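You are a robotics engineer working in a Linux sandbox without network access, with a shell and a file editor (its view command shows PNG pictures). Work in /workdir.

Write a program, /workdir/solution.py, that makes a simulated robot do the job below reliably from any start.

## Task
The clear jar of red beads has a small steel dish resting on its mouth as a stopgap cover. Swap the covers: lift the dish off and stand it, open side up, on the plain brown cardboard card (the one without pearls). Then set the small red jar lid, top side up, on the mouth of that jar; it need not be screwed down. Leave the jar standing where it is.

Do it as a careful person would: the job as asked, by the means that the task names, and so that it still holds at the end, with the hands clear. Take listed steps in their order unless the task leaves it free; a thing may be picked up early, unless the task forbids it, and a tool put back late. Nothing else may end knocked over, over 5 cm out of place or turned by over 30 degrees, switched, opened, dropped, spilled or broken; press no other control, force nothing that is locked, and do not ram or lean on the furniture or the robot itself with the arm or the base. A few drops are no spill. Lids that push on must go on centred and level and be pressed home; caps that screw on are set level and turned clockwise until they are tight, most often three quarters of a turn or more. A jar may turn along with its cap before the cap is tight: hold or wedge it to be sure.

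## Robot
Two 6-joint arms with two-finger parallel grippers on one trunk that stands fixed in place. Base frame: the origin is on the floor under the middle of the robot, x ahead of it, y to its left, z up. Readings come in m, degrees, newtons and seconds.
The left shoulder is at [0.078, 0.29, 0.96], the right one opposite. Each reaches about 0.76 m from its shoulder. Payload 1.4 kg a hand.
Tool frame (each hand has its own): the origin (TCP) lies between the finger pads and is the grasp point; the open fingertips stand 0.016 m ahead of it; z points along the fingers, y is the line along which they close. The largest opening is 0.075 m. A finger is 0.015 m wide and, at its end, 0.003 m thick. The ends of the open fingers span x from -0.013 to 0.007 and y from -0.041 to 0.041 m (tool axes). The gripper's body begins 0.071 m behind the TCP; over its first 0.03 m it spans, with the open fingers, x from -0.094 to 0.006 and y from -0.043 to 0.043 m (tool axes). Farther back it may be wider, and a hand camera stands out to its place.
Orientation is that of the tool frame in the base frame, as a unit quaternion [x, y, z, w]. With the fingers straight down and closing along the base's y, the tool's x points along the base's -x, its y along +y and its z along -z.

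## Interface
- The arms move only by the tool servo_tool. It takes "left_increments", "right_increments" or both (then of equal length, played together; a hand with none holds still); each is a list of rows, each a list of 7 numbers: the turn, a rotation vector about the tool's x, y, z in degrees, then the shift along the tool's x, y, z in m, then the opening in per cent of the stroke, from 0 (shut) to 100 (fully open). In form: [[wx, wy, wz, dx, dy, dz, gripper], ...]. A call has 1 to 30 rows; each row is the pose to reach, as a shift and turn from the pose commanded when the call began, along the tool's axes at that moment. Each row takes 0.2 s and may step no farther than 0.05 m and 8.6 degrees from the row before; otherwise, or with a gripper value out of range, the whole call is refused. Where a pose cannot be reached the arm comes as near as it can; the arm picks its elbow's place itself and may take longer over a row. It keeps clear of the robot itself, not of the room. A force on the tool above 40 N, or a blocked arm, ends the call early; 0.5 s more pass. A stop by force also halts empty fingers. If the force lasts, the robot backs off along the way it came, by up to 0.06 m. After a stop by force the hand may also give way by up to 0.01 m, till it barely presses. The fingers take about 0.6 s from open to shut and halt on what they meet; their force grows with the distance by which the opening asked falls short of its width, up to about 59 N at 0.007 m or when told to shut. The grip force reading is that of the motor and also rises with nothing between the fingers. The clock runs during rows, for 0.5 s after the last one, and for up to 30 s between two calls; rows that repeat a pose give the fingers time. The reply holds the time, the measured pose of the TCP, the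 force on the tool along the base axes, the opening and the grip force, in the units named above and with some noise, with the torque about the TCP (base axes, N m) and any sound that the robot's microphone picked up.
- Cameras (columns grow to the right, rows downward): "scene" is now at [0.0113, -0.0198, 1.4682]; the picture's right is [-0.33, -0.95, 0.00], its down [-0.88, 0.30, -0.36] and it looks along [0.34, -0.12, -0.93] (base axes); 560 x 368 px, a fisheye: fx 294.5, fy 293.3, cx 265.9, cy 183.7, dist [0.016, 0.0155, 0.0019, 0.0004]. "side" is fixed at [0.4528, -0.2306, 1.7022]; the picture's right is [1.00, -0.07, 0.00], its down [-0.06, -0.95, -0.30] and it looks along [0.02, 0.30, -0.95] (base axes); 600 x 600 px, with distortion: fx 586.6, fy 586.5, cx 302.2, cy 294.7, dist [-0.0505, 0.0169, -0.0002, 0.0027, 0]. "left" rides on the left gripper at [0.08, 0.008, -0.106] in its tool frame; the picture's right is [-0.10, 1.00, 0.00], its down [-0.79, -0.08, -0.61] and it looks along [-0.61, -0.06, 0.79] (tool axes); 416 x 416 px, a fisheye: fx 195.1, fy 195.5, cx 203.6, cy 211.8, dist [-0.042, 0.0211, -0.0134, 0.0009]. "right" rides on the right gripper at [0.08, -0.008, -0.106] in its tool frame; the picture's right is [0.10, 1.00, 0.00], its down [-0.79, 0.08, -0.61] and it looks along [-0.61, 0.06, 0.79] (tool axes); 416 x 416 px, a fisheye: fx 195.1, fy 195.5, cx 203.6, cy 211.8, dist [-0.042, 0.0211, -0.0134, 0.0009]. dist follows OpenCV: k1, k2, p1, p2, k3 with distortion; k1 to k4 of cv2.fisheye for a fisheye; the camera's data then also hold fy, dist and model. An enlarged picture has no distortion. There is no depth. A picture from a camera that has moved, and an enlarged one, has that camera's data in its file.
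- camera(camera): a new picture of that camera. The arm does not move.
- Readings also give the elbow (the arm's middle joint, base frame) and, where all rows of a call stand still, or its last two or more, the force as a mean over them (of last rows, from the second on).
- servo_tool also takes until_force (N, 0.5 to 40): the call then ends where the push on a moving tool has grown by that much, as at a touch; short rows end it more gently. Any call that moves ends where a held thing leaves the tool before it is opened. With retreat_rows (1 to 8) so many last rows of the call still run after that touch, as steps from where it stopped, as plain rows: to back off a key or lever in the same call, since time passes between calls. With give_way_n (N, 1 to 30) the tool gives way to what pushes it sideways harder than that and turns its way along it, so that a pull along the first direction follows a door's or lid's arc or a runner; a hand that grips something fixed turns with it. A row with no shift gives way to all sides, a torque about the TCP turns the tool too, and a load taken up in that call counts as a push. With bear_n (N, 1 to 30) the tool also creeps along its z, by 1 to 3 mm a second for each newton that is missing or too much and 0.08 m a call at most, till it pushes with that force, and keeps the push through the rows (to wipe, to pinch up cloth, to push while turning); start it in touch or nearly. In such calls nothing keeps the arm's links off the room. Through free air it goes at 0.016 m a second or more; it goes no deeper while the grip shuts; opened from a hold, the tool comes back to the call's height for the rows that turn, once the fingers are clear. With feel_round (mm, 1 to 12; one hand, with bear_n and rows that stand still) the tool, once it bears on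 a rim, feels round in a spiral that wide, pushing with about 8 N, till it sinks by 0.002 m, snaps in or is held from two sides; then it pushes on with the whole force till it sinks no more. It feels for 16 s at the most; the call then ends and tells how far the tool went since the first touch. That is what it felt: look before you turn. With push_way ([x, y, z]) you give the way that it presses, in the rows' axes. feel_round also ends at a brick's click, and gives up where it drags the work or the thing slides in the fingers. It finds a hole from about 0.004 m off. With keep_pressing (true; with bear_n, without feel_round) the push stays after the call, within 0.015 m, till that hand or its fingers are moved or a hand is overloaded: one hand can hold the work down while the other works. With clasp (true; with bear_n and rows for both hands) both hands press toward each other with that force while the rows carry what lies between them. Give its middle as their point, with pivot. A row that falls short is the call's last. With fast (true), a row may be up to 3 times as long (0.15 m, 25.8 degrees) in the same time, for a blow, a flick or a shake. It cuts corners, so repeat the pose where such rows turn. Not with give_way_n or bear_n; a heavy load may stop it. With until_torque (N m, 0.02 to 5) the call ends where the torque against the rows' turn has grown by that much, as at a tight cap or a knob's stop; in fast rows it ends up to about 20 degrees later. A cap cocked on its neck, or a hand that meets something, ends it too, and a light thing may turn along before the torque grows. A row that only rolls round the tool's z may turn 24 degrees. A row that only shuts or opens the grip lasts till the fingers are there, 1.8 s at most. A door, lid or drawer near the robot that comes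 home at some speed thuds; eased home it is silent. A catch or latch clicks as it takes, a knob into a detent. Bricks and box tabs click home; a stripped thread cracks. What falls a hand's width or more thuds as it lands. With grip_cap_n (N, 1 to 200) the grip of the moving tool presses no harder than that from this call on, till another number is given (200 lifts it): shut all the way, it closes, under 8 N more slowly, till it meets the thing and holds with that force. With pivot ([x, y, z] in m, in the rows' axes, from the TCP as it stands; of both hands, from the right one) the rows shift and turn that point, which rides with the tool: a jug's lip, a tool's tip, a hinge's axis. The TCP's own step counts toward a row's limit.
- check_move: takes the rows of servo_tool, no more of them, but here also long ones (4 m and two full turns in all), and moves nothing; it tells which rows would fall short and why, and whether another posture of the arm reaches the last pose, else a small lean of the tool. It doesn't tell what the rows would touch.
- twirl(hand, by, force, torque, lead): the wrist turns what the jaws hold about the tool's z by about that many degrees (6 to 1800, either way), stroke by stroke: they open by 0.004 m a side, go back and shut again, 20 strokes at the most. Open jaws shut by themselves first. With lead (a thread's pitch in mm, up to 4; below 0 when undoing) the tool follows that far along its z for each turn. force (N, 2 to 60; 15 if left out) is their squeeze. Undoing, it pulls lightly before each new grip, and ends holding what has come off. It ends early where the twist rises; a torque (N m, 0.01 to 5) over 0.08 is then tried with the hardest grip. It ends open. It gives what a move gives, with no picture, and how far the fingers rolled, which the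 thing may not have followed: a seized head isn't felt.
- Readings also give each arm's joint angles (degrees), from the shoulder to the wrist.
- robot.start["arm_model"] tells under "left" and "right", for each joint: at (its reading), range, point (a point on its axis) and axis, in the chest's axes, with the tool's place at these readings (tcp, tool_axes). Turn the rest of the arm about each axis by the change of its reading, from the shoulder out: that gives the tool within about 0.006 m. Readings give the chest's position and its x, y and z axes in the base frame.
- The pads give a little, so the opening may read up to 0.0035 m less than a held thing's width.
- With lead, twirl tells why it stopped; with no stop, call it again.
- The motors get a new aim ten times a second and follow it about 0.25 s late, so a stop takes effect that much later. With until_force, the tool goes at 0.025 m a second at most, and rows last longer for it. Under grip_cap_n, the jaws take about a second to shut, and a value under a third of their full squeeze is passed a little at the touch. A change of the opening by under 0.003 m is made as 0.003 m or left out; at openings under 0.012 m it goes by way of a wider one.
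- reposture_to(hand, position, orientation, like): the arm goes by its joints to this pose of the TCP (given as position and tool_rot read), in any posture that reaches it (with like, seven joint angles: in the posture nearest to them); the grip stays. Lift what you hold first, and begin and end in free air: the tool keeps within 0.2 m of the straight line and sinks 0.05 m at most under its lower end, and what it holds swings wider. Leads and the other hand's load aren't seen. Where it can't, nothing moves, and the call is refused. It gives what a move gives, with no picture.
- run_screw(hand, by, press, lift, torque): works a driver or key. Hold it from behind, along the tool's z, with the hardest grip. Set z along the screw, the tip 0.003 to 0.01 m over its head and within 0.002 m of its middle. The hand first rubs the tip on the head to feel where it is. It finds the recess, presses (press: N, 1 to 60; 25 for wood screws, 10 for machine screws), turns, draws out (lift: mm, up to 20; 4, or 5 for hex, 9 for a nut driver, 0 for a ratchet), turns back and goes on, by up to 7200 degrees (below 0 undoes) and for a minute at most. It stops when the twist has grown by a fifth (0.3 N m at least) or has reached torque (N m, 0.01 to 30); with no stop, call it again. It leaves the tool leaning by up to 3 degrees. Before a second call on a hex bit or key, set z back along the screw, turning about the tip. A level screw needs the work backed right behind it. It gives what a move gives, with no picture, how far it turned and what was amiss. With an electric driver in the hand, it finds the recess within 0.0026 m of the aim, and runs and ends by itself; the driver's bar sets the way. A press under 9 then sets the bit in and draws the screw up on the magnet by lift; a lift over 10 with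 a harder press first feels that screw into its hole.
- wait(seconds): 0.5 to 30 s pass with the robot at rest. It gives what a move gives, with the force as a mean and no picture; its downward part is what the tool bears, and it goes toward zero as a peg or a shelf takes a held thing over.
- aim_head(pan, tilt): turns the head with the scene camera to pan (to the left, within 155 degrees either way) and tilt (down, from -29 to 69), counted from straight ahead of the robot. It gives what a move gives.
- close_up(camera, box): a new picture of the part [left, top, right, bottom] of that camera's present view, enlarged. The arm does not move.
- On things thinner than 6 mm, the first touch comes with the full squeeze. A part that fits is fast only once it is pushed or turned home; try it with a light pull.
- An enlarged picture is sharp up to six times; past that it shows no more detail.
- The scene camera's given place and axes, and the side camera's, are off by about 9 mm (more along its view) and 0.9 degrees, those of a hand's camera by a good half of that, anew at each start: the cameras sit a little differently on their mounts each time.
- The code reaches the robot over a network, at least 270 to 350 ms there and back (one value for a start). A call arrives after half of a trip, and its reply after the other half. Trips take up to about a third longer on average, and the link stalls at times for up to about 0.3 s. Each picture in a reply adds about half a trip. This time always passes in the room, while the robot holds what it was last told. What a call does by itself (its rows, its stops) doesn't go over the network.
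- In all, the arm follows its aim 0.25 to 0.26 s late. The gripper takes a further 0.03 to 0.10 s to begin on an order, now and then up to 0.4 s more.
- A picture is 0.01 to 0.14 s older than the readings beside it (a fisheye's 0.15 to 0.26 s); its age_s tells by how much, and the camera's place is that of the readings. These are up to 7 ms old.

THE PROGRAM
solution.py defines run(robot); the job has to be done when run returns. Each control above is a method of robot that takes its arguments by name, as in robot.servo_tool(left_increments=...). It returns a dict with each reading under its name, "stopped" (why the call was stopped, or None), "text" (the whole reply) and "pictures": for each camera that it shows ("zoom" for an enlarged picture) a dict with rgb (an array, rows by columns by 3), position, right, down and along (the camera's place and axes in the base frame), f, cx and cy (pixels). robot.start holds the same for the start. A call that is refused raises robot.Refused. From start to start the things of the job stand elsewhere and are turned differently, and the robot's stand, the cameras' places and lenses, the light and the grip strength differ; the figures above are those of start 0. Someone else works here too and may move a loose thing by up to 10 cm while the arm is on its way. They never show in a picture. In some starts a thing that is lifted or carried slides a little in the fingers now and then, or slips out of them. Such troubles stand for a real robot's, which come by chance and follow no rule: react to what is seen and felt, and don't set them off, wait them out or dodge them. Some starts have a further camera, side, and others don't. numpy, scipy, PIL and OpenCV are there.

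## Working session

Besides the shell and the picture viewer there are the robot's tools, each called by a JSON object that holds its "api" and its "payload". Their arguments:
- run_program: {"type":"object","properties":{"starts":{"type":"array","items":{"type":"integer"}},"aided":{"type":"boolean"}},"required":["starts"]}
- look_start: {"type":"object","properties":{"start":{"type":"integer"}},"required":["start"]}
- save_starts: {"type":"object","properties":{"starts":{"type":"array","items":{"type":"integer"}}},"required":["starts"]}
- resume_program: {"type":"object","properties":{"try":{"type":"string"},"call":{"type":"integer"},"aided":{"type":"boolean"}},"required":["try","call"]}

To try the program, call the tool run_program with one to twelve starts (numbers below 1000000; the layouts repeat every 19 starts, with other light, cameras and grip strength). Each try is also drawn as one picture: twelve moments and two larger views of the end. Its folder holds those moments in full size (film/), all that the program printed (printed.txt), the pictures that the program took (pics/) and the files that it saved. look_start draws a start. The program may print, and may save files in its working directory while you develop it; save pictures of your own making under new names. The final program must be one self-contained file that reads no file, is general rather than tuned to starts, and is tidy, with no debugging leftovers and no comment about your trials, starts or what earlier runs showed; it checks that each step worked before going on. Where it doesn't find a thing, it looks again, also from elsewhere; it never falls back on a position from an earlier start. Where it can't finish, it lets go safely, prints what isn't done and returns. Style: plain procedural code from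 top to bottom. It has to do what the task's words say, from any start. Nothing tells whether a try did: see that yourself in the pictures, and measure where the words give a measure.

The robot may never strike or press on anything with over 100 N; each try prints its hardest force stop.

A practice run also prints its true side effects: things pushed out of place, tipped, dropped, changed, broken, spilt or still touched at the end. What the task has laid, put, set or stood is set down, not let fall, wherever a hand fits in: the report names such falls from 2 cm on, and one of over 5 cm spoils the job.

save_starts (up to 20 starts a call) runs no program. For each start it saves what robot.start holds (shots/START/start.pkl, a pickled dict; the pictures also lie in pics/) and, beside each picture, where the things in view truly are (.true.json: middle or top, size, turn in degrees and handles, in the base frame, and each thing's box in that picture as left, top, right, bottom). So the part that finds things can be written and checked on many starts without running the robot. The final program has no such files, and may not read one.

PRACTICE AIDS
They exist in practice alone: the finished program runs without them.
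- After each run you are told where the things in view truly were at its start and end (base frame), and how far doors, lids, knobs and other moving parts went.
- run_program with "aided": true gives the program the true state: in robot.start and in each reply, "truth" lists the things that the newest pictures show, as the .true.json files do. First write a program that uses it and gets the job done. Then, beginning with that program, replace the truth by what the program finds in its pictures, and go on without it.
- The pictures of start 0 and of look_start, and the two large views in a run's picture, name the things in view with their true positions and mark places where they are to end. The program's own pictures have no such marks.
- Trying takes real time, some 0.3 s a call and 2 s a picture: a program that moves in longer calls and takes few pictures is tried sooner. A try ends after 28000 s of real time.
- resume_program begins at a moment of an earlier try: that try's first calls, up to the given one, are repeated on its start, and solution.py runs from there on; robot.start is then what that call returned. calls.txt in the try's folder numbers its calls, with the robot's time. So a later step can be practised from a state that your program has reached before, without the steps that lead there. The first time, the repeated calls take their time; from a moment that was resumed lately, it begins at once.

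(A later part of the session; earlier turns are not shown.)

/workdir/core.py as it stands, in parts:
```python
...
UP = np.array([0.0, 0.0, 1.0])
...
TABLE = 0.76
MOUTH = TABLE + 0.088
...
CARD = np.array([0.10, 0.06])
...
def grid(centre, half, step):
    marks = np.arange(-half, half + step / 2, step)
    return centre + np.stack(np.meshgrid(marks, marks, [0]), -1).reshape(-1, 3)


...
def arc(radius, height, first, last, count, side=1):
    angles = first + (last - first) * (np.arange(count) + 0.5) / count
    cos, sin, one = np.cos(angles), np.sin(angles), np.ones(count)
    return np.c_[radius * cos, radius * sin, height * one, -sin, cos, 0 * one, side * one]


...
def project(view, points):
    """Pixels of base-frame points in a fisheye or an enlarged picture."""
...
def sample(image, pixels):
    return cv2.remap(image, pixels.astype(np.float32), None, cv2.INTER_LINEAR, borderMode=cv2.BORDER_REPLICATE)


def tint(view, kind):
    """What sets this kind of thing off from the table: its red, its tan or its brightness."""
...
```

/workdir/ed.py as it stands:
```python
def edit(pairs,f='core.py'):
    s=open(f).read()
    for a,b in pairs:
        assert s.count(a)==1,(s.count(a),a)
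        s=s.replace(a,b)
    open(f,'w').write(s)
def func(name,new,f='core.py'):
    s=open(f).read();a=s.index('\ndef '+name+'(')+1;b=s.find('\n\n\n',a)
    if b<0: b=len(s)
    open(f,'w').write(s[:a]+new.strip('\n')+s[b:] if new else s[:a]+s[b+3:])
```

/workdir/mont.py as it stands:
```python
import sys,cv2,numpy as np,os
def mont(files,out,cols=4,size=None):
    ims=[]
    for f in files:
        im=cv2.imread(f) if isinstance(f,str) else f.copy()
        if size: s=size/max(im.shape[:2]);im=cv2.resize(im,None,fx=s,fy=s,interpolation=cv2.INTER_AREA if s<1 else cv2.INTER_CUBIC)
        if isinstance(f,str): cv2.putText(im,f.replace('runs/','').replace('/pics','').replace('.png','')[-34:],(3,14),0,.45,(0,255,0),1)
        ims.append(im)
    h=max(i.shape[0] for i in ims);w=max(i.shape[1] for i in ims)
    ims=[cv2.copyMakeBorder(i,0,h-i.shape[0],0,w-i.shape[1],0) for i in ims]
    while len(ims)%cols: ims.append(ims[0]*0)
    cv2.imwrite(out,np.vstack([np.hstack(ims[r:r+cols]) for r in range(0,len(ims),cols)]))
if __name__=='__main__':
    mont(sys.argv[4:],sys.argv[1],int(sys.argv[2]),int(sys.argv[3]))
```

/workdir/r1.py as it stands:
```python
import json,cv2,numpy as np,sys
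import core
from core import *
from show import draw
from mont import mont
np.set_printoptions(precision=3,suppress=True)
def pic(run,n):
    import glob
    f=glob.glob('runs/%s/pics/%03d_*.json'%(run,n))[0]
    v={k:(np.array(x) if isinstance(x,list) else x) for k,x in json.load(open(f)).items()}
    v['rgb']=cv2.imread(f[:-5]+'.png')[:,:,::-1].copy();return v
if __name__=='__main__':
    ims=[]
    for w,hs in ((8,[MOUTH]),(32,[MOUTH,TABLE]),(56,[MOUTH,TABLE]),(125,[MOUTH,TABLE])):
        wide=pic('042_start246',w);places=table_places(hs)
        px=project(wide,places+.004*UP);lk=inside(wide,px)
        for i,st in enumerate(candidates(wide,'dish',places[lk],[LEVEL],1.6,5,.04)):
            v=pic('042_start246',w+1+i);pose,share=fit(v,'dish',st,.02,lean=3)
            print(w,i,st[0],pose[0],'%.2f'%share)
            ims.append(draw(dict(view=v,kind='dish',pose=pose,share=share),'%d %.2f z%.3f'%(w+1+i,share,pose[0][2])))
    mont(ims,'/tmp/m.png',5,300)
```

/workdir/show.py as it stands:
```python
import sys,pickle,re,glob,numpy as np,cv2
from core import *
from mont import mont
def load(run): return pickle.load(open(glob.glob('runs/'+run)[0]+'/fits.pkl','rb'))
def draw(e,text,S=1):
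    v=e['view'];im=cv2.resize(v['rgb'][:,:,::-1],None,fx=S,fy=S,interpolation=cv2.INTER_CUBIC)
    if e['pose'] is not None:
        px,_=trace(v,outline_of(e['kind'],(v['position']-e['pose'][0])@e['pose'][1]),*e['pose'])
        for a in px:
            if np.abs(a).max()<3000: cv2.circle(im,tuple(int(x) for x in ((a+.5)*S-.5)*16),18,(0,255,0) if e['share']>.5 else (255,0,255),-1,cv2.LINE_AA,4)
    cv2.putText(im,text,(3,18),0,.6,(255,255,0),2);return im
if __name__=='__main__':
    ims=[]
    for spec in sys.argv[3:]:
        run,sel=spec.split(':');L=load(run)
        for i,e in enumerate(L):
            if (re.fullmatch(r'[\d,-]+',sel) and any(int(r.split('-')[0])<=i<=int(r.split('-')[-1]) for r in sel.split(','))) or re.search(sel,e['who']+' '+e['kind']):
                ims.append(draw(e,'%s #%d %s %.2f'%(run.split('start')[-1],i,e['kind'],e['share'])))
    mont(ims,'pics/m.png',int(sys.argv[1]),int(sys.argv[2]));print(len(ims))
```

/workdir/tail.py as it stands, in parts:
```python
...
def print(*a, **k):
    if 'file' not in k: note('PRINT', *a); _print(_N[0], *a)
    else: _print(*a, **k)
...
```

View /tmp/m.png

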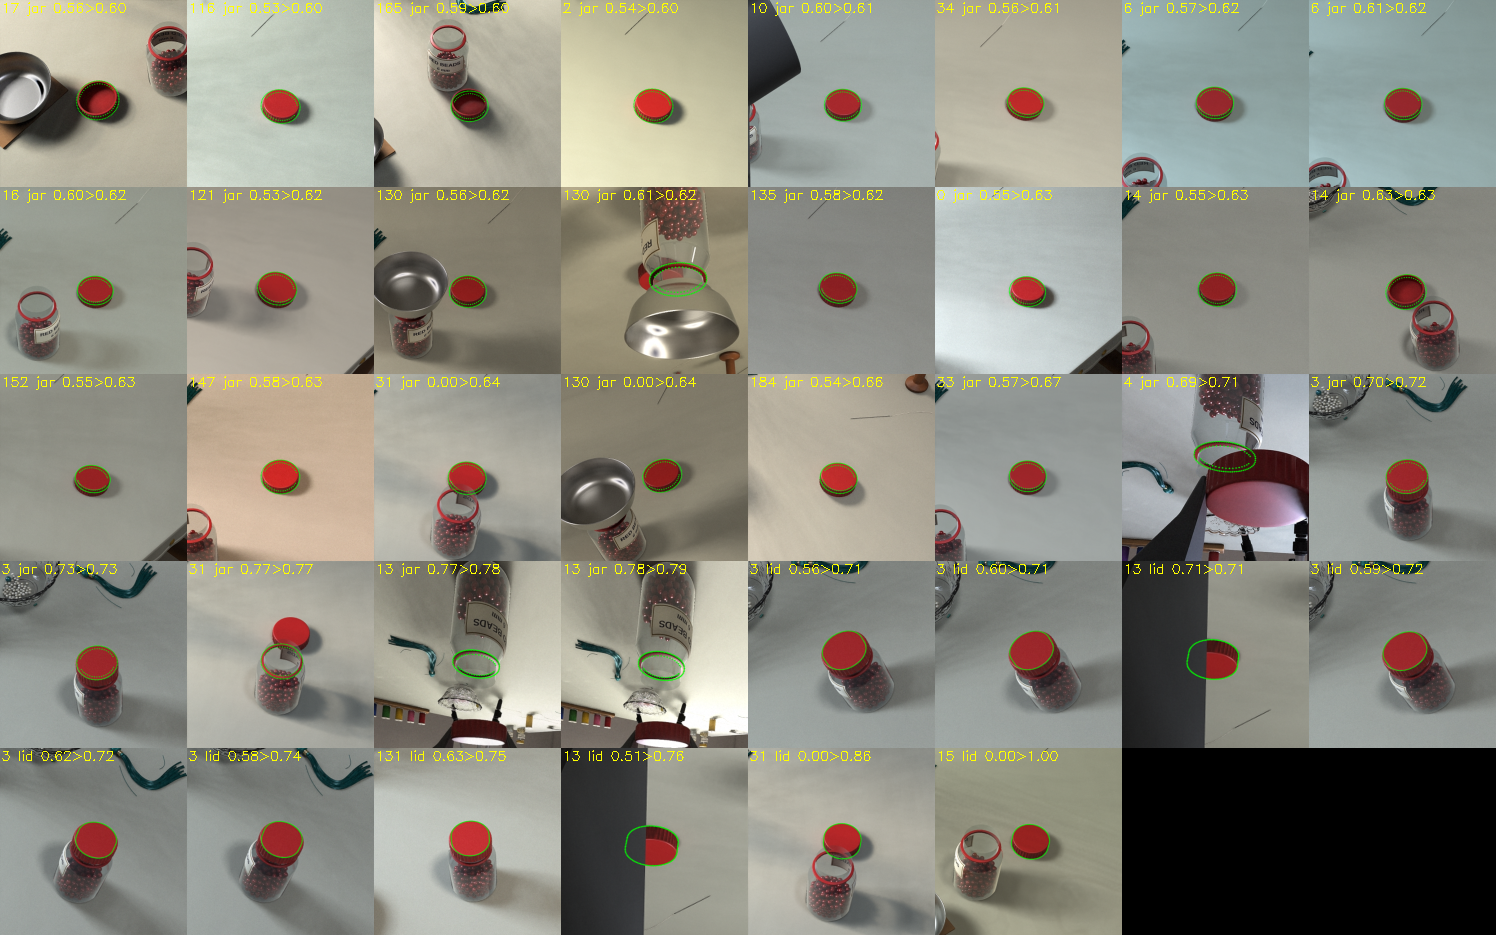

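```bash
cd /workdir && cat > r11.py <<'E'
import pickle,sys,time
from r1 import *
H=[e for e in pickle.load(open('/tmp/hunts.pkl','rb')) if e['kind']=='jar' and e['share']>.53]
rows=[]
for e in H:
    v,pose=e['view'],e['pose']
    beads = np.vstack([grid(pose[0] - depth * UP, 0.015, 0.003) for depth in np.linspace(0.04, 0.085, 10)])
    rows.append((np.percentile(sample(tint(v, 'jar'), project(v, beads)[None]), 90),e['share'],e['who'][6]))
rows.sort();print(' '.join('%.3f/%.2f%s'%r for r in rows[:110]));print([('%.2f/%.2f'%r[:2]) for r in rows if r[2]!='u'])
E
python r11.py
```

```text
0.002/0.56e 0.002/0.59e 0.011/0.55u 0.046/0.57u 0.069/0.55u 0.070/0.55u 0.086/0.78i 0.087/0.84i 0.136/0.92e 0.136/0.92e 0.136/0.93e 0.138/0.90e 0.139/0.92e 0.145/0.69e 0.158/0.97u 0.160/0.97u 0.162/0.98u 0.166/0.61e 0.175/0.97u 0.184/0.98e 0.192/0.97u 0.194/0.97u 0.194/0.98u 0.194/0.97u 0.194/0.97u 0.198/0.97u 0.199/0.97e 0.203/0.91u 0.205/0.96u 0.205/0.93u 0.205/0.96u 0.206/0.97u 0.206/0.95u 0.207/0.93u 0.207/0.93u 0.208/0.97u 0.208/0.91u 0.208/0.88u 0.209/0.96u 0.210/0.97u 0.212/0.95u 0.214/0.91u 0.215/0.86u 0.216/0.94u 0.216/0.90u 0.217/0.94u 0.219/0.95u 0.219/0.88u 0.219/0.91u 0.219/0.86u 0.219/0.92u 0.219/0.89u 0.220/0.92u 0.220/0.94u 0.222/0.93u 0.222/0.91u 0.222/0.90u 0.223/0.90u 0.224/0.94u 0.228/0.92u 0.228/0.88u 0.229/0.89u 0.229/0.91u 0.229/0.92u 0.230/0.90u 0.230/0.88u 0.231/0.91u 0.236/0.56u 0.236/0.92u 0.237/0.93u 0.237/0.94u 0.238/0.88u 0.238/0.88u 0.241/0.87u 0.241/0.86u 0.242/0.89u 0.245/0.95u 0.248/0.92u 0.255/0.84u 0.258/0.91u 0.263/0.89u 0.263/0.91u 0.263/0.90u 0.266/0.92u 0.266/0.94u 0.269/0.91u 0.270/0.93u 0.270/0.93u 0.271/0.88u 0.271/0.91u 0.271/0.89u 0.272/0.87u 0.273/0.97u 0.273/0.96u 0.274/0.84u 0.276/0.94u 0.277/0.89u 0.292/0.85u 0.293/0.87u 0.295/0.90u 0.298/0.84u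 0.300/0.89u 0.302/0.87u 0.305/0.89u 0.306/0.88u 0.306/0.88u 0.306/0.86u 0.309/0.84u 0.316/0.77u 0.322/0.87u
['0.00/0.56', '0.00/0.59', '0.09/0.78', '0.09/0.84', '0.14/0.92', '0.14/0.92', '0.14/0.93', '0.14/0.90', '0.14/0.92', '0.14/0.69', '0.17/0.61', '0.18/0.98', '0.20/0.97', '0.35/0.55']
```

```bash
cd /workdir && cat > r12.py <<'E'
import pickle,sys,time
from r1 import *
H=[(e['view'],e['pose'],e['share'],'jar',e['who']) for e in pickle.load(open('/tmp/hunts.pkl','rb')) if e['kind']=='jar' and e['share']>.5]
for e in pickle.load(open('/tmp/dishes.pkl','rb')):
    p,s=max(e['res'],key=lambda r:r[1])
    if s>.55 and p[0][2]>.804: H.append((e['view'],p,s,'dish',e['who']))
T=[tint(h[0],'jar') for h in H]
for lo,half,pc in ((.04,.015,90),(.06,.015,90),(.06,.012,80),(.065,.015,85),(.07,.015,85),(.07,.015,75)):
    print('--',lo,half,pc)
    for kind,cut in (('dish',.705),('jar',.68)):
        good=[];bad=[]
        for (v,pose,s,k,who),t in zip(H,T):
            if k!=kind: continue
            b=np.vstack([grid(pose[0]-d*UP,half,.003) for d in np.linspace(lo,.085,6)])
            (good if s>cut else bad).append(np.percentile(sample(t,project(v,b)[None]),pc))
        print(kind,'good',np.sort(good)[:8],'bad n>0.035:',int((np.array(bad)>.035).sum()),'of',len(bad))
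E
python r12.py
```

```text
-- 0.04 0.015 90
dish good [0.069 0.082 0.091 0.091 0.092 0.092 0.093 0.093] bad n>0.035: 2 of 26
jar good [0.084 0.086 0.135 0.136 0.137 0.137 0.139 0.144] bad n>0.035: 51 of 57
-- 0.06 0.015 90
dish good [0.074 0.093 0.094 0.094 0.095 0.098 0.099 0.099] bad n>0.035: 2 of 26
jar good [0.105 0.105 0.106 0.106 0.12  0.121 0.121 0.122] bad n>0.035: 6 of 57
-- 0.06 0.012 80
dish good [0.043 0.049 0.051 0.053 0.058 0.059 0.068 0.069] bad n>0.035: 2 of 26
jar good [0.066 0.067 0.074 0.079 0.079 0.08  0.08  0.08 ] bad n>0.035: 2 of 57
-- 0.065 0.015 85
dish good [0.063 0.07  0.075 0.081 0.083 0.084 0.084 0.087] bad n>0.035: 2 of 26
jar good [0.086 0.087 0.093 0.094 0.095 0.095 0.095 0.097] bad n>0.035: 5 of 57
-- 0.07 0.015 85
dish good [0.066 0.073 0.079 0.081 0.084 0.086 0.087 0.088] bad n>0.035: 2 of 26
jar good [0.093 0.093 0.095 0.095 0.096 0.096 0.096 0.096] bad n>0.035: 4 of 57
-- 0.07 0.015 75
dish good [0.046 0.048 0.058 0.059 0.06  0.063 0.067 0.067] bad n>0.035: 2 of 26
jar good [0.067 0.068 0.069 0.07  0.07  0.071 0.071 0.071] bad n>0.035: 1 of 57
```

```bash
cd /workdir && python - <<'E'
from ed import *
func('looks_right','''
def looks_right(view, kind, pose):
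    """Whether the colours fit: the card is tan and plain, lid and collar are red, and the jar holds red beads."""
    colour = tint(view, 'card' if kind == 'card' else 'jar')
    if kind == 'card':
        pixels = project(view, pose[0] + (grid(np.zeros(3), 0.45, 0.05) * [*CARD, 0]) @ pose[1].T).reshape(19, 19, 2)
        pattern = np.hypot(*np.gradient(sample(tint(view, 'dish'), pixels)))
        return np.median(pattern) < 0.025 and np.median(sample(colour, pixels)) > 0.08
    beads = np.vstack([grid(pose[0] - depth * UP, 0.015, 0.003) for depth in np.linspace(0.06, 0.085, 6)])
    over_beads = np.percentile(sample(colour, project(view, beads)[None]), 90) > 0.035
    if kind == 'dish':
        return over_beads or pose[0][2] < (TABLE + MOUTH) / 2
    ring = arc(0.021, 0.004, 0, 2 * np.pi, 24) if kind == 'lid' else arc(0.0215, -0.014, 0, 2 * np.pi, 24)
    red = np.percentile(sample(colour, project(view, pose[0] + ring[:, :3] @ pose[1].T)[None]), 75) > 0.08
    return red and (over_beads or kind == 'lid')
''')
E
cat mk.py; cat fault.py; ls runs | grep ^033; grep -h "^FAULTS\|^PLAN" runs/033_start18/solution.py; diff core.py core_v8.py
```

```text
import sys,pickle
L=pickle.load(open('lay.pkl','rb'))
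F=eval(sys.argv[1])
open('solution.py','w').write(open('core.py').read()+open('tail.py').read()+open('fault.py').read()+'_FAULTS = %r\n'%[(L[k%19]['steel dish']['centre'][:2],f) for k,f in F.items()])

# ---- fault injection (practice only)
_FAULT = [None]
_locate, _move2, _run2, _hook = locate, move, run, hook_lid_on
def locate(arms, known, kind, heights):
    pose = _locate(arms, known, kind, heights)
    f = _FAULT[0]
    if f and f[0] == 'shift' and f[1] == kind:
        _FAULT[0] = None; note('FAULT', f)
        known[kind] = pose = pose[0] + np.array([f[2], f[3], 0]), pose[1]
    return pose
_survey2, _sight2 = survey, sight
def survey(robot, kind, places):
    f = _FAULT[0]
    return None if f and f[0] == 'blind' else _survey2(robot, kind, places)
def sight(arm, kind, guess, reach):
    f = _FAULT[0]
    if f and f[0] == 'lose' and kind == f[1] and reach < 0.02:
        _moves[0] += 1
        if _moves[0] == f[2]: _FAULT[0] = None; note('FAULT', f); return None
    return _sight2(arm, kind, guess, reach)
_moves = [0]
def move(arm, pose, **k):
    f = _FAULT[0]
    if f and f[0] == 'drop' and arm.load == f[1]:
        _moves[0] += 1
        if _moves[0] == f[2]:
            _FAULT[0] = None; note('FAULT', f)
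            load, arm.load = arm.load, None
            _move2(arm, (arm.aim[0] + f[3] * (pose[0] - arm.aim[0]), arm.aim[1]), pace=0.02)
            _move2(arm, arm.aim, opening=30 if load == 'dish' else 75, hold=1)
            _move2(arm, arm.aim, opening=0, hold=3)
            arm.load = load
    _move2(arm, pose, **k)
def hook_lid_on(arm, jar):
    f = _FAULT[0]
    if f and f[0] == 'aside':
        _FAULT[0] = None; raise Setback('injected')
    if f and f[0] == 'again':
        _FAULT[0] = None; _hook(arm, jar); return False
    if f and f[0] == 'cock':
        _FAULT[0] = None; note('FAULT', f)
        for _ in range(12):
            jar = jar_under_lid(arm, jar); off = relative(jar, load_pose(arm))[0]
            if off[2] < 0.004: break
            steer(arm, jar[1] @ (np.array([f[1], f[2], max(off[2] - 0.01, 0.001)]) - off))
        return True
    return _hook(arm, jar)
_stands = stands_on
def stands_on(arm, kind, *a, **k):
    f = _FAULT[0]
    r = _stands(arm, kind, *a, **k)
    if f and f[0] == 'doubt' and kind == f[1]:
        _FAULT[0] = None; note('FAULT', f); return False
    return r
def run(robot):
    for t in robot.start['truth']:
        if t['name'] in ('steel dish', 'red bead jar'):
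            _FAULT[0] = min(_FAULTS, key=lambda e: np.linalg.norm(np.array(e[0]) - t['centre'][:2]))[1]
    print('fault', _FAULT[0])
    _run2(robot)
033_start1
033_start11
033_start14
033_start15
033_start17
033_start18
033_start2
033_start4
033_start7
033_start9
276,277c276,278
<     """Whether the colours fit: the card is tan and plain, lid and collar are red, and the jar holds red beads."""
<     colour = tint(view, 'card' if kind == 'card' else 'jar')
---
>     """Whether lid and collar are red where there is no glare, and the card is tan and plain."""
>     if kind == 'dish':
>         return True
281,285c282
<         return np.median(pattern) < 0.025 and np.median(sample(colour, pixels)) > 0.08
<     beads = np.vstack([grid(pose[0] - depth * UP, 0.015, 0.003) for depth in np.linspace(0.06, 0.085, 6)])
<     over_beads = np.percentile(sample(colour, project(view, beads)[None]), 90) > 0.035
<     if kind == 'dish':
<         return over_beads or pose[0][2] < (TABLE + MOUTH) / 2
---
>         return np.median(pattern) < 0.025 and np.median(sample(tint(view, kind), pixels)) > 0.08
287,288c284,285
<     red = np.percentile(sample(colour, project(view, pose[0] + ring[:, :3] @ pose[1].T)[None]), 75) > 0.08
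<     return red and (over_beads or kind == 'lid')
---
>     pixels = project(view, pose[0] + ring[:, :3] @ pose[1].T)[None]
>     return np.percentile(sample(tint(view, kind), pixels), 75) > 0.08
330,335c327,331
<     for place, axes in candidates(wide, kind, places[likely], turns, 1.6, 5, 0.04):
<         view = close_view(place, SIZE[kind] + 0.035)
<         for farther in (0, 0.03, -0.03):  # a camera's place is least sure along its view
<             pose, share = fit(view, kind, (place + farther * (place - view['position']), axes), 0.02, lean=3)
<             if share > best[1] and looks_right(view, kind, pose):
<                 best = pose, share
---
>     for start in candidates(wide, kind, places[likely], turns, 1.6, 5, 0.04):
>         view = close_view(start[0], SIZE[kind] + 0.035)
>         pose, share = fit(view, kind, start, 0.02, lean=3)
>         if share > best[1] and looks_right(view, kind, pose):
>             best = pose, share
884c880
<         plans.append((min(take, put) - 0.3 * abs(tilt - 29) + 0.1 * (take + put), arm, grip, yaw))
---
>         plans.append((min(take, put) - 0.3 * abs(tilt - 29) + 0.1 * put, arm, grip, yaw))
```

```bash
cd /workdir && python mk.py "{3:('blind',),4:('shift','jar',0.03,-0.09),7:('shift','card',-0.04,0.09),9:('drop','dish',3,0.7),18:('lose','dish',2),11:('shift','jar',-0.05,0.08),14:('blind',)}" && tail -1 solution.py | cut -c1-300; grep -h "^fault\|fault" runs/033*/printed.txt
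```

```text
_FAULTS = [([0.481, 0.058], ('blind',)), ([0.412, 0.019], ('shift', 'jar', 0.03, -0.09)), ([0.51, -0.084], ('shift', 'card', -0.04, 0.09)), ([0.486, 0.075], ('drop', 'dish', 3, 0.7)), ([0.577, 0.184], ('lose', 'dish', 2)), ([0.399, 0.034], ('shift', 'jar', -0.05, 0.08)), ([0.453, 0.084], ('blind',))
0 fault ('blind',)
0 fault ('shift', 'card', 0.06, -0.07)
0 fault ('shift', 'jar', -0.05, 0.08)
0 fault ('shift', 'dish', 0.03, 0.09)
0 fault ('drop', 'dish', 3, 0.9)
0 fault ('lose', 'card', 2)
0 fault ('doubt', 'dish')
0 fault ('drop', 'dish', 2, 0.5)
0 fault ('blind',)
0 fault ('drop', 'lid', 2, 0.5)
```

{"api": "run_program", "payload": {"starts": [3,4,7,9,246,11,14], "aided": true}}

```text
start 3: the program ran to its end; ended at 172 s after 118 calls; force stops 0; side effects: none; picture: runs/045_start3/film.png
truly, at the start (base frame, m): steel dish middle [0.481, 0.058, 0.865], turned 177.0 degrees; plain winding card middle [0.26, 0.068, 0.761], turned 126.0 degrees; jar lid middle [0.544, -0.119, 0.766], turned -45.0 degrees; red bead jar middle [0.481, 0.058, 0.804], turned 177.0 degrees; teal floss middle [0.311, 0.34, 0.761]; teal floss reel middle [0.237, 0.385, 0.786], turned -45.0 degrees; upper front lock middle [0.573, 0.265, 0.831], turned to -0.0 degrees (shut 0.0, open 80.0); front leg section middle [0.587, 0.281, 0.867], slid to -0.0 (shut 0.0, open 0.15); lower front lock middle [0.567, 0.259, 0.805], turned to -0.0 degrees (shut 0.0, open 80.0); front leg foot section middle [0.583, 0.275, 0.846], slid to -0.0 (shut 0.0, open 0.15); front tripod leg middle [0.6, 0.294, 0.919], turned to -0.0 degrees (shut -1.0, open 16.0); front leg brace middle [0.609, 0.303, 0.846], turned to 0.0 degrees (shut -2.0, open 60.0); gold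 thread reel middle [0.468, 0.431, 0.786], turned -45.0 degrees; tripod middle [0.636, 0.333, 0.951], turned -45.0 degrees; tilt lock knob middle [0.616, 0.336, 1.096], turned to 0.0 degrees (shut 0.0, open 120.0); gold thread middle [0.479, 0.428, 0.76]
truly, at the end (base frame, m): steel dish middle [0.261, 0.068, 0.779], turned 152.0 degrees; plain winding card middle [0.26, 0.068, 0.761], turned 126.0 degrees; jar lid middle [0.481, 0.058, 0.848], turned -25.0 degrees; red bead jar middle [0.481, 0.058, 0.804], turned 177.0 degrees; teal floss reel middle [0.237, 0.385, 0.786], turned -45.0 degrees; winder spindle middle [0.219, 0.488, 0.784], turned to 0.0 degrees (shut 0.0, open 360.0); winder crank middle [0.16, 0.547, 0.781], turned to 0.0 degrees (shut 0.0, open 360.0); teal floss middle [0.311, 0.34, 0.761]; thimble middle [0.272, 0.612, 0.771], turned -45.0 degrees; gold thread reel middle [0.468, 0.431, 0.786], turned -45.0 degrees; gold thread middle [0.479, 0.428, 0.76]; teaspoon middle [0.307, 0.675, 0.767], turned -33.0 degrees; tilt lock knob middle [0.616, 0.336, 1.096], turned to 0.0 degrees (shut 0.0, open 120.0); front tripod leg middle [0.6, 0.294, 0.919], turned to -0.0 degrees (shut -1.0, open 16.0); left tripod leg middle [0.621, 0.388, 0.919], turned to -0.0 degrees (shut -1.0, open 16.0); front leg section middle [0.587, 0.281, 0.867], slid to -0.0 (shut 0.0, open 0.15)
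truly, parts that move: upper front lock turns from 0 (shut) to 80 (open) degrees: -0 at the start, -0 to -0 on the way, -0 at the end; front leg section slides from 0 (shut) to 150 (open) mm: -0 at the start, -0 to -0 on the way, -0 at the end; lower front lock turns from 0 (shut) to 80 (open) degrees: -0 at the start, -0 to -0 on the way, -0 at the end; front leg foot section slides from 0 (shut) to 150 (open) mm: -0 at the start, -0 to -0 on the way, -0 at the end; front tripod leg turns from -1 (shut) to 16 (open) degrees: -0 at the start, -0 to -0 on the way, -0 at the end; front leg brace turns from -2 (shut) to 60 (open) degrees: 0 at the start, 0 to 0 on the way, 0 at the end; tilt lock knob turns from 0 (shut) to 120 (open) degrees: 0 at the start, 0 to 0 on the way, 0 at the end; winder spindle turns from 0 (shut) to 360 (open) degrees: 0 at the start, 0 to 0 on the way, 0 at the end
0 fault ('blind',)
118 Done: the dish stands on the card and the lid sits on the jar.

start 4: the program ran to its end; ended at 143 s after 113 calls; force stops 0; side effects: none; picture: runs/045_start4/film.png
truly, at the start (base frame, m): steel dish middle [0.412, 0.019, 0.865], turned -130.0 degrees; plain winding card middle [0.364, 0.2, 0.761], turned 32.0 degrees; jar lid middle [0.569, -0.145, 0.766], turned -45.0 degrees; red bead jar middle [0.412, 0.019, 0.804], turned -130.0 degrees; upper front lock middle [0.537, 0.3, 0.831], turned to -0.0 degrees (shut 0.0, open 80.0); teal floss middle [0.276, 0.376, 0.761]; front leg section middle [0.552, 0.316, 0.867], slid to -0.0 (shut 0.0, open 0.15); lower front lock middle [0.532, 0.294, 0.805], turned to -0.0 degrees (shut 0.0, open 80.0); front leg foot section middle [0.547, 0.311, 0.846], slid to -0.0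 (shut 0.0, open 0.15); front tripod leg middle [0.564, 0.329, 0.919], turned to -0.0 degrees (shut -1.0, open 16.0); teal floss reel middle [0.201, 0.421, 0.786], turned -45.0 degrees; front leg brace middle [0.574, 0.339, 0.846], turned to 0.0 degrees (shut -2.0, open 60.0); tripod middle [0.601, 0.368, 0.951], turned -45.0 degrees; glass bowl middle [0.619, 0.211, 0.784], turned -45.0 degrees; tilt lock knob middle [0.581, 0.371, 1.096], turned to 0.0 degrees (shut 0.0, open 120.0); pan head middle [0.603, 0.37, 1.083], turned to -0.0 degrees (shut 0.0, open 90.0)
truly, at the end (base frame, m): steel dish middle [0.363, 0.203, 0.779], turned -104.0 degrees; plain winding card middle [0.364, 0.2, 0.761], turned 32.0 degrees; jar lid middle [0.412, 0.019, 0.848], turned -23.0 degrees; red bead jar middle [0.412, 0.019, 0.804], turned -130.0 degrees; teal floss reel middle [0.201, 0.421, 0.786], turned -45.0 degrees; winder spindle middle [0.184, 0.523, 0.784], turned to 0.0 degrees (shut 0.0, open 360.0); teal floss middle [0.276, 0.376, 0.761]; turn counter pointer middle [0.227, 0.56, 0.778], turned to 0.0 degrees (shut 0.0, open 360.0); winder crank middle [0.125, 0.582, 0.781], turned to 0.0 degrees (shut 0.0, open 360.0); gold thread reel middle [0.432, 0.467, 0.786], turned -45.0 degrees; thimble middle [0.237, 0.647, 0.771], turned -45.0 degrees; gold thread middle [0.443, 0.464, 0.76]; tilt lock knob middle [0.581, 0.371, 1.096], turned to 0.0 degrees (shut 0.0, open 120.0); front tripod leg middle [0.564, 0.329, 0.919], turned to -0.0 degrees (shut -1.0, open 16.0); left tripod leg middle [0.586, 0.424, 0.919], turned to -0.0 degrees (shut -1.0, open 16.0); front leg section middle [0.552, 0.316, 0.867], slid to -0.0 (shut 0.0, open 0.15)
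truly, parts that move: upper front lock turns from 0 (shut) to 80 (open) degrees: -0 at the start, -0 to -0 on the way, -0 at the end; front leg section slides from 0 (shut) to 150 (open) mm: -0 at the start, -0 to -0 on the way, -0 at the end; lower front lock turns from 0 (shut) to 80 (open) degrees: -0 at the start, -0 to -0 on the way, -0 at the end; front leg foot section slides from 0 (shut) to 150 (open) mm: -0 at the start, -0 to -0 on the way, -0 at the end; front tripod leg turns from -1 (shut) to 16 (open) degrees: -0 at the start, -0 to -0 on the way, -0 at the end; front leg brace turns from -2 (shut) to 60 (open) degrees: 0 at the start, 0 to 0 on the way, 0 at the end; tilt lock knob turns from 0 (shut) to 120 (open) degrees: 0 at the start, 0 to 0 on the way, 0 at the end; pan head turns from 0 (shut) to 90 (open) degrees: -0 at the start, -0 to -0 on the way, -0 at the end
0 fault ('shift', 'jar', 0.03, -0.09)
113 Done: the dish stands on the card and the lid sits on the jar.

start 7: the program ran to its end; ended at 148 s after 123 calls; force stops 0; side effects: none; picture: runs/045_start7/film.png
truly, at the start (base frame, m): steel dish middle [0.51, -0.084, 0.865], turned -18.0 degrees; plain winding card middle [0.275, 0.186, 0.761], turned -143.0 degrees; jar lid middle [0.526, -0.195, 0.766], turned -45.0 degrees; red bead jar middle [0.51, -0.084, 0.804], turned -18.0 degrees; teal floss middle [0.311, 0.34, 0.761]; teal floss reel middle [0.237, 0.385, 0.786], turned -45.0 degrees; upper front lock middle [0.573, 0.264, 0.831], turned to -0.0 degrees (shut 0.0, open 80.0); lower front lock middle [0.567, 0.258, 0.805], turned to -0.0 degrees (shut 0.0, open 80.0); front leg foot section middle [0.583, 0.275, 0.846], slid to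 -0.0 (shut 0.0, open 0.15); front leg section middle [0.587, 0.281, 0.867], slid to -0.0 (shut 0.0, open 0.15); front tripod leg middle [0.6, 0.294, 0.919], turned to -0.0 degrees (shut -1.0, open 16.0); front leg brace middle [0.609, 0.303, 0.846], turned to 0.0 degrees (shut -2.0, open 60.0)
truly, at the end (base frame, m): steel dish middle [0.276, 0.184, 0.779], turned 21.0 degrees; plain winding card middle [0.275, 0.186, 0.761], turned -143.0 degrees; jar lid middle [0.509, -0.085, 0.848], turned -75.0 degrees; red bead jar middle [0.509, -0.085, 0.804], turned -17.0 degrees; teal floss reel middle [0.237, 0.385, 0.786], turned -45.0 degrees; winder spindle middle [0.219, 0.488, 0.784], turned to 0.0 degrees (shut 0.0, open 360.0); winder crank middle [0.16, 0.547, 0.781], turned to 0.0 degrees (shut 0.0, open 360.0); teal floss middle [0.311, 0.34, 0.761]; thimble middle [0.272, 0.612, 0.771], turned -45.0 degrees; gold thread reel middle [0.468, 0.431, 0.786], turned -45.0 degrees; teaspoon middle [0.308, 0.675, 0.767], turned -33.0 degrees; gold thread middle [0.479, 0.428, 0.76]; tilt lock knob middle [0.616, 0.336, 1.096], turned to 0.0 degrees (shut 0.0, open 120.0); front tripod leg middle [0.6, 0.294, 0.919], turned to -0.0 degrees (shut -1.0, open 16.0); left tripod leg middle [0.622, 0.388, 0.919], turned to -0.0 degrees (shut -1.0, open 16.0); jar lid middle [0.455, 0.731, 0.845], turned -13.0 degrees
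truly, parts that move: upper front lock turns from 0 (shut) to 80 (open) degrees: -0 at the start, -0 to -0 on the way, -0 at the end; lower front lock turns from 0 (shut) to 80 (open) degrees: -0 at the start, -0 to -0 on the way, -0 at the end; front leg foot section slides from 0 (shut) to 150 (open) mm: -0 at the start, -0 to -0 on the way, -0 at the end; front leg section slides from 0 (shut) to 150 (open) mm: -0 at the start, -0 to -0 on the way, -0 at the end; front tripod leg turns from -1 (shut) to 16 (open) degrees: -0 at the start, -0 to -0 on the way, -0 at the end; front leg brace turns from -2 (shut) to 60 (open) degrees: 0 at the start, 0 to 0 on the way, 0 at the end; winder spindle turns from 0 (shut) to 360 (open) degrees: 0 at the start, 0 to 0 on the way, 0 at the end; winder crank turns from 0 (shut) to 360 (open) degrees: 0 at the start, 0 to 0 on the way, 0 at the end
0 fault ('shift', 'card', -0.04, 0.09)
123 Done: the dish stands on the card and the lid sits on the jar.

start 9: the program ran to its end; ended at 223 s after 155 calls; force stops 0; side effects: steel dish was dropped, not set down; picture: runs/045_start9/film.png
truly, at the start (base frame, m): steel dish middle [0.486, 0.075, 0.865], turned -153.0 degrees; plain winding card middle [0.354, 0.137, 0.761], turned 64.0 degrees; jar lid middle [0.596, -0.054, 0.766], turned -45.0 degrees; red bead jar middle [0.486, 0.075, 0.804], turned -153.0 degrees; teal floss middle [0.311, 0.411, 0.761]; upper front lock middle [0.573, 0.335, 0.831], turned to -0.0 degrees (shut 0.0, open 80.0); lower front lock middle [0.567, 0.329, 0.805], turned to -0.0 degrees (shut 0.0, open 80.0); front leg section middle [0.587, 0.352, 0.867], slid to -0.0 (shut 0.0, open 0.15); front leg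 foot section middle [0.583, 0.346, 0.846], slid to -0.0 (shut 0.0, open 0.15); teal floss reel middle [0.237, 0.456, 0.786], turned -45.0 degrees; front tripod leg middle [0.6, 0.365, 0.919], turned to -0.0 degrees (shut -1.0, open 16.0); front leg brace middle [0.609, 0.374, 0.846], turned to 0.0 degrees (shut -2.0, open 60.0); glass bowl middle [0.655, 0.246, 0.784], turned -45.0 degrees; tripod middle [0.636, 0.403, 0.951], turned -45.0 degrees; tilt lock knob middle [0.616, 0.407, 1.096], turned to 0.0 degrees (shut 0.0, open 120.0); tassel floss middle [0.667, 0.106, 0.763]
truly, at the end (base frame, m): steel dish middle [0.357, 0.142, 0.779], turned -149.0 degrees; plain winding card middle [0.354, 0.137, 0.761], turned 64.0 degrees; jar lid middle [0.486, 0.076, 0.848], turned -32.0 degrees; red bead jar middle [0.486, 0.076, 0.804], turned -154.0 degrees; teal floss reel middle [0.237, 0.456, 0.786], turned -45.0 degrees; winder spindle middle [0.219, 0.559, 0.784], turned to 0.0 degrees (shut 0.0, open 360.0); teal floss middle [0.311, 0.411, 0.761]; turn counter pointer middle [0.262, 0.595, 0.778], turned to 0.0 degrees (shut 0.0, open 360.0); winder crank middle [0.16, 0.618, 0.781], turned to 0.0 degrees (shut 0.0, open 360.0); gold thread reel middle [0.468, 0.502, 0.786], turned -45.0 degrees; thimble middle [0.272, 0.682, 0.771], turned -45.0 degrees; gold thread middle [0.479, 0.499, 0.76]; front tripod leg middle [0.6, 0.365, 0.919], turned to -0.0 degrees (shut -1.0, open 16.0); tilt lock knob middle [0.616, 0.407, 1.096], turned to 0.0 degrees (shut 0.0, open 120.0); front leg section middle [0.587, 0.352, 0.867], slid to -0.0 (shut 0.0, open 0.15); front leg foot section middle [0.583, 0.346, 0.846], slid to -0.0 (shut 0.0, open 0.15)
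truly, parts that move: upper front lock turns from 0 (shut) to 80 (open) degrees: -0 at the start, -0 to -0 on the way, -0 at the end; lower front lock turns from 0 (shut) to 80 (open) degrees: -0 at the start, -0 to -0 on the way, -0 at the end; front leg section slides from 0 (shut) to 150 (open) mm: -0 at the start, -0 to -0 on the way, -0 at the end; front leg foot section slides from 0 (shut) to 150 (open) mm: -0 at the start, -0 to -0 on the way, -0 at the end; front tripod leg turns from -1 (shut) to 16 (open) degrees: -0 at the start, -0 to -0 on the way, -0 at the end; front leg brace turns from -2 (shut) to 60 (open) degrees: 0 at the start, 0 to 0 on the way, 0 at the end; tilt lock knob turns from 0 (shut) to 120 (open) degrees: 0 at the start, 0 to 0 on the way, 0 at the end; winder spindle turns from 0 (shut) to 360 (open) degrees: 0 at the start, 0 to 0 on the way, 0 at the end
0 fault ('drop', 'dish', 3, 0.7)
39 the dish slipped out of the fingers
155 Done: the dish stands on the card and the lid sits on the jar.

start 246: the program ran to its end; ended at 188 s after 140 calls; force stops 0; side effects: none; picture: runs/045_start246/film.png
truly, at the start (base frame, m): steel dish middle [0.577, 0.184, 0.865], turned 16.0 degrees; plain winding card middle [0.344, 0.163, 0.761], turned 177.0 degrees; jar lid middle [0.628, 0.048, 0.766], turned -45.0 degrees; red bead jar middle [0.577, 0.184, 0.804], turned 16.0 degrees; teal floss middle [0.347, 0.517, 0.761]; teal floss reel middle [0.272, 0.562, 0.786], turned -45.0 degrees; upper front lock middle [0.608, 0.441, 0.831], turned to -0.0 degrees (shut 0.0, open 80.0); lower front lock middle [0.603, 0.435, 0.805], turned to -0.0 degrees (shut 0.0, open 80.0); front leg section middle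 [0.623, 0.458, 0.867], slid to -0.0 (shut 0.0, open 0.15); front leg foot section middle [0.618, 0.452, 0.846], slid to -0.0 (shut 0.0, open 0.15); front tripod leg middle [0.635, 0.471, 0.919], turned to -0.0 degrees (shut -1.0, open 16.0); front leg brace middle [0.644, 0.48, 0.846], turned to 0.0 degrees (shut -2.0, open 60.0); winder spindle middle [0.255, 0.665, 0.784], turned to 0.0 degrees (shut 0.0, open 360.0); gold thread reel middle [0.503, 0.608, 0.786], turned -45.0 degrees
truly, at the end (base frame, m): steel dish middle [0.346, 0.164, 0.779], turned 7.0 degrees; plain winding card middle [0.344, 0.163, 0.761], turned 177.0 degrees; jar lid middle [0.576, 0.185, 0.848], turned -40.0 degrees; red bead jar middle [0.576, 0.185, 0.804], turned 15.0 degrees; teal floss reel middle [0.272, 0.562, 0.786], turned -45.0 degrees; teal floss middle [0.347, 0.517, 0.761]; winder spindle middle [0.255, 0.665, 0.784], turned to 0.0 degrees (shut 0.0, open 360.0); winder crank middle [0.196, 0.724, 0.781], turned to 0.0 degrees (shut 0.0, open 360.0); gold thread reel middle [0.503, 0.608, 0.786], turned -45.0 degrees; front tripod leg middle [0.635, 0.471, 0.919], turned to -0.0 degrees (shut -1.0, open 16.0); front leg section middle [0.623, 0.458, 0.867], slid to -0.0 (shut 0.0, open 0.15); upper front lock middle [0.608, 0.441, 0.831], turned to -0.0 degrees (shut 0.0, open 80.0); gold thread middle [0.514, 0.605, 0.76]; front leg foot section middle [0.618, 0.452, 0.846], slid to -0.0 (shut 0.0, open 0.15); lower front lock middle [0.603, 0.435, 0.805], turned to -0.0 degrees (shut 0.0, open 80.0); tilt lock knob middle [0.652, 0.513, 1.096], turned to 0.0 degrees (shut 0.0, open 120.0)
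truly, parts that move: upper front lock turns from 0 (shut) to 80 (open) degrees: -0 at the start, -0 to -0 on the way, -0 at the end; lower front lock turns from 0 (shut) to 80 (open) degrees: -0 at the start, -0 to -0 on the way, -0 at the end; front leg section slides from 0 (shut) to 150 (open) mm: -0 at the start, -0 to -0 on the way, -0 at the end; front leg foot section slides from 0 (shut) to 150 (open) mm: -0 at the start, -0 to -0 on the way, -0 at the end; front tripod leg turns from -1 (shut) to 16 (open) degrees: -0 at the start, -0 to -0 on the way, -0 at the end; front leg brace turns from -2 (shut) to 60 (open) degrees: 0 at the start, 0 to 0 on the way, 0 at the end; winder spindle turns from 0 (shut) to 360 (open) degrees: 0 at the start, 0 to 0 on the way, 0 at the end; winder crank turns from 0 (shut) to 360 (open) degrees: 0 at the start, 0 to 0 on the way, 0 at the end
0 fault ('lose', 'dish', 2)
22 the dish is no longer under the hand
140 Done: the dish stands on the card and the lid sits on the jar.

start 11: the program ran to its end; ended at 152 s after 122 calls; force stops 0; side effects: none; picture: runs/045_start11/film.png
truly, at the start (base frame, m): steel dish middle [0.399, 0.034, 0.865], turned 63.0 degrees; plain winding card middle [0.333, 0.182, 0.761], turned -151.0 degrees; jar lid middle [0.56, -0.136, 0.766], turned -45.0 degrees; red bead jar middle [0.399, 0.034, 0.804], turned 63.0 degrees; front tripod leg middle [0.564, 0.329, 0.919], turned to -0.0 degrees (shut -1.0, open 16.0); teal floss middle [0.276, 0.376, 0.761]; front leg section middle [0.552, 0.316, 0.867], slid to -0.0 (shut 0.0, open 0.15); upper front lock middle [0.537, 0.3, 0.831], turned to -0.0 degrees (shut 0.0, open 80.0); front leg foot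 section middle [0.547, 0.311, 0.846], slid to -0.0 (shut 0.0, open 0.15); lower front lock middle [0.532, 0.294, 0.805], turned to -0.0 degrees (shut 0.0, open 80.0); teal floss reel middle [0.201, 0.421, 0.786], turned -45.0 degrees; tilt lock knob middle [0.581, 0.371, 1.096], turned to 0.0 degrees (shut 0.0, open 120.0); tripod middle [0.601, 0.368, 0.951], turned -45.0 degrees; pan head middle [0.603, 0.37, 1.083], turned to -0.0 degrees (shut 0.0, open 90.0); tilt handle middle [0.604, 0.393, 1.11], turned to -0.0 degrees (shut 0.0, open 75.0); phone clamp jaw middle [0.603, 0.371, 1.177], slid to -0.0 (shut 0.0, open 0.032)
truly, at the end (base frame, m): steel dish middle [0.331, 0.183, 0.779], turned 84.0 degrees; plain winding card middle [0.333, 0.182, 0.761], turned -151.0 degrees; jar lid middle [0.4, 0.035, 0.848], turned -16.0 degrees; red bead jar middle [0.4, 0.035, 0.804], turned 64.0 degrees; teal floss reel middle [0.201, 0.421, 0.786], turned -45.0 degrees; winder spindle middle [0.184, 0.523, 0.784], turned to 0.0 degrees (shut 0.0, open 360.0); teal floss middle [0.276, 0.376, 0.761]; winder crank middle [0.125, 0.582, 0.781], turned to 0.0 degrees (shut 0.0, open 360.0); gold thread reel middle [0.432, 0.467, 0.786], turned -45.0 degrees; thimble middle [0.237, 0.647, 0.771], turned -45.0 degrees; gold thread middle [0.443, 0.464, 0.76]; tilt lock knob middle [0.581, 0.371, 1.096], turned to 0.0 degrees (shut 0.0, open 120.0); front tripod leg middle [0.564, 0.329, 0.919], turned to -0.0 degrees (shut -1.0, open 16.0); left tripod leg middle [0.586, 0.424, 0.919], turned to -0.0 degrees (shut -1.0, open 16.0); teaspoon middle [0.272, 0.711, 0.767], turned -33.0 degrees; front leg section middle [0.552, 0.316, 0.867], slid to -0.0 (shut 0.0, open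 0.15)
truly, parts that move: front tripod leg turns from -1 (shut) to 16 (open) degrees: -0 at the start, -0 to -0 on the way, -0 at the end; front leg section slides from 0 (shut) to 150 (open) mm: -0 at the start, -0 to -0 on the way, -0 at the end; upper front lock turns from 0 (shut) to 80 (open) degrees: -0 at the start, -0 to -0 on the way, -0 at the end; front leg foot section slides from 0 (shut) to 150 (open) mm: -0 at the start, -0 to -0 on the way, -0 at the end; lower front lock turns from 0 (shut) to 80 (open) degrees: -0 at the start, -0 to -0 on the way, -0 at the end; tilt lock knob turns from 0 (shut) to 120 (open) degrees: 0 at the start, 0 to 0 on the way, 0 at the end; pan head turns from 0 (shut) to 90 (open) degrees: -0 at the start, -0 to -0 on the way, -0 at the end; tilt handle turns from 0 (shut) to 75 (open) degrees: -0 at the start, -0 to -0 on the way, -0 at the end
0 fault ('shift', 'jar', -0.05, 0.08)
122 Done: the dish stands on the card and the lid sits on the jar.

start 14: the program ran to its end; ended at 169 s after 114 calls; force stops 0; side effects: none; picture: runs/045_start14/film.png
truly, at the start (base frame, m): steel dish middle [0.453, 0.084, 0.865], turned 168.0 degrees; plain winding card middle [0.319, 0.248, 0.761], turned -86.0 degrees; jar lid middle [0.578, -0.012, 0.766], turned -45.0 degrees; red bead jar middle [0.453, 0.084, 0.804], turned 168.0 degrees; teal floss middle [0.347, 0.447, 0.761]; teal floss reel middle [0.272, 0.492, 0.786], turned -45.0 degrees; upper front lock middle [0.608, 0.371, 0.831], turned to -0.0 degrees (shut 0.0, open 80.0); lower front lock middle [0.603, 0.365, 0.805], turned to -0.0 degrees (shut 0.0, open 80.0); front leg section middle [0.623, 0.387, 0.867], slid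 to -0.0 (shut 0.0, open 0.15); front leg foot section middle [0.618, 0.381, 0.846], slid to -0.0 (shut 0.0, open 0.15); front tripod leg middle [0.635, 0.4, 0.919], turned to -0.0 degrees (shut -1.0, open 16.0); gold thread reel middle [0.503, 0.537, 0.786], turned -45.0 degrees; winder spindle middle [0.254, 0.594, 0.784], turned to 0.0 degrees (shut 0.0, open 360.0); gold thread middle [0.514, 0.534, 0.76]; tilt lock knob middle [0.652, 0.442, 1.096], turned to 0.0 degrees (shut 0.0, open 120.0); tripod middle [0.672, 0.439, 0.951], turned -45.0 degrees
truly, at the end (base frame, m): steel dish middle [0.315, 0.25, 0.779], turned -177.0 degrees; plain winding card middle [0.319, 0.248, 0.761], turned -86.0 degrees; jar lid middle [0.453, 0.085, 0.848], turned -30.0 degrees; red bead jar middle [0.453, 0.085, 0.804], turned 168.0 degrees; teal floss reel middle [0.272, 0.492, 0.786], turned -45.0 degrees; teal floss middle [0.347, 0.447, 0.761]; winder spindle middle [0.254, 0.594, 0.784], turned to 0.0 degrees (shut 0.0, open 360.0); winder crank middle [0.195, 0.653, 0.781], turned to 0.0 degrees (shut 0.0, open 360.0); gold thread reel middle [0.503, 0.537, 0.786], turned -45.0 degrees; gold thread middle [0.514, 0.534, 0.76]; front tripod leg middle [0.635, 0.4, 0.919], turned to -0.0 degrees (shut -1.0, open 16.0); front leg section middle [0.623, 0.387, 0.867], slid to -0.0 (shut 0.0, open 0.15); upper front lock middle [0.608, 0.371, 0.831], turned to -0.0 degrees (shut 0.0, open 80.0); tilt lock knob middle [0.652, 0.442, 1.096], turned to 0.0 degrees (shut 0.0, open 120.0); front leg foot section middle [0.618, 0.381, 0.846], slid to -0.0 (shut 0.0, open 0.15); lower front lock middle [0.603, 0.365, 0.805], turned to -0.0 degrees (shut 0.0, open 80.0)
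truly, parts that move: upper front lock turns from 0 (shut) to 80 (open) degrees: -0 at the start, -0 to -0 on the way, -0 at the end; lower front lock turns from 0 (shut) to 80 (open) degrees: -0 at the start, -0 to -0 on the way, -0 at the end; front leg section slides from 0 (shut) to 150 (open) mm: -0 at the start, -0 to -0 on the way, -0 at the end; front leg foot section slides from 0 (shut) to 150 (open) mm: -0 at the start, -0 to -0 on the way, -0 at the end; front tripod leg turns from -1 (shut) to 16 (open) degrees: -0 at the start, -0 to -0 on the way, -0 at the end; winder spindle turns from 0 (shut) to 360 (open) degrees: 0 at the start, 0 to 0 on the way, 0 at the end; tilt lock knob turns from 0 (shut) to 120 (open) degrees: 0 at the start, 0 to 0 on the way, 0 at the end; winder crank turns from 0 (shut) to 360 (open) degrees: 0 at the start, 0 to 0 on the way, 0 at the end
0 fault ('blind',)
114 Done: the dish stands on the card and the lid sits on the jar.
```

```bash
cd /workdir && cp core.py core_v9.py && cp core.py solution.py && python -m py_compile solution.py && grep -nE "open\(|pickle|truth|note\(" solution.py; awk 'length>120' solution.py | wc -l; wc -l solution.py
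```

```text
0
934 solution.py
```

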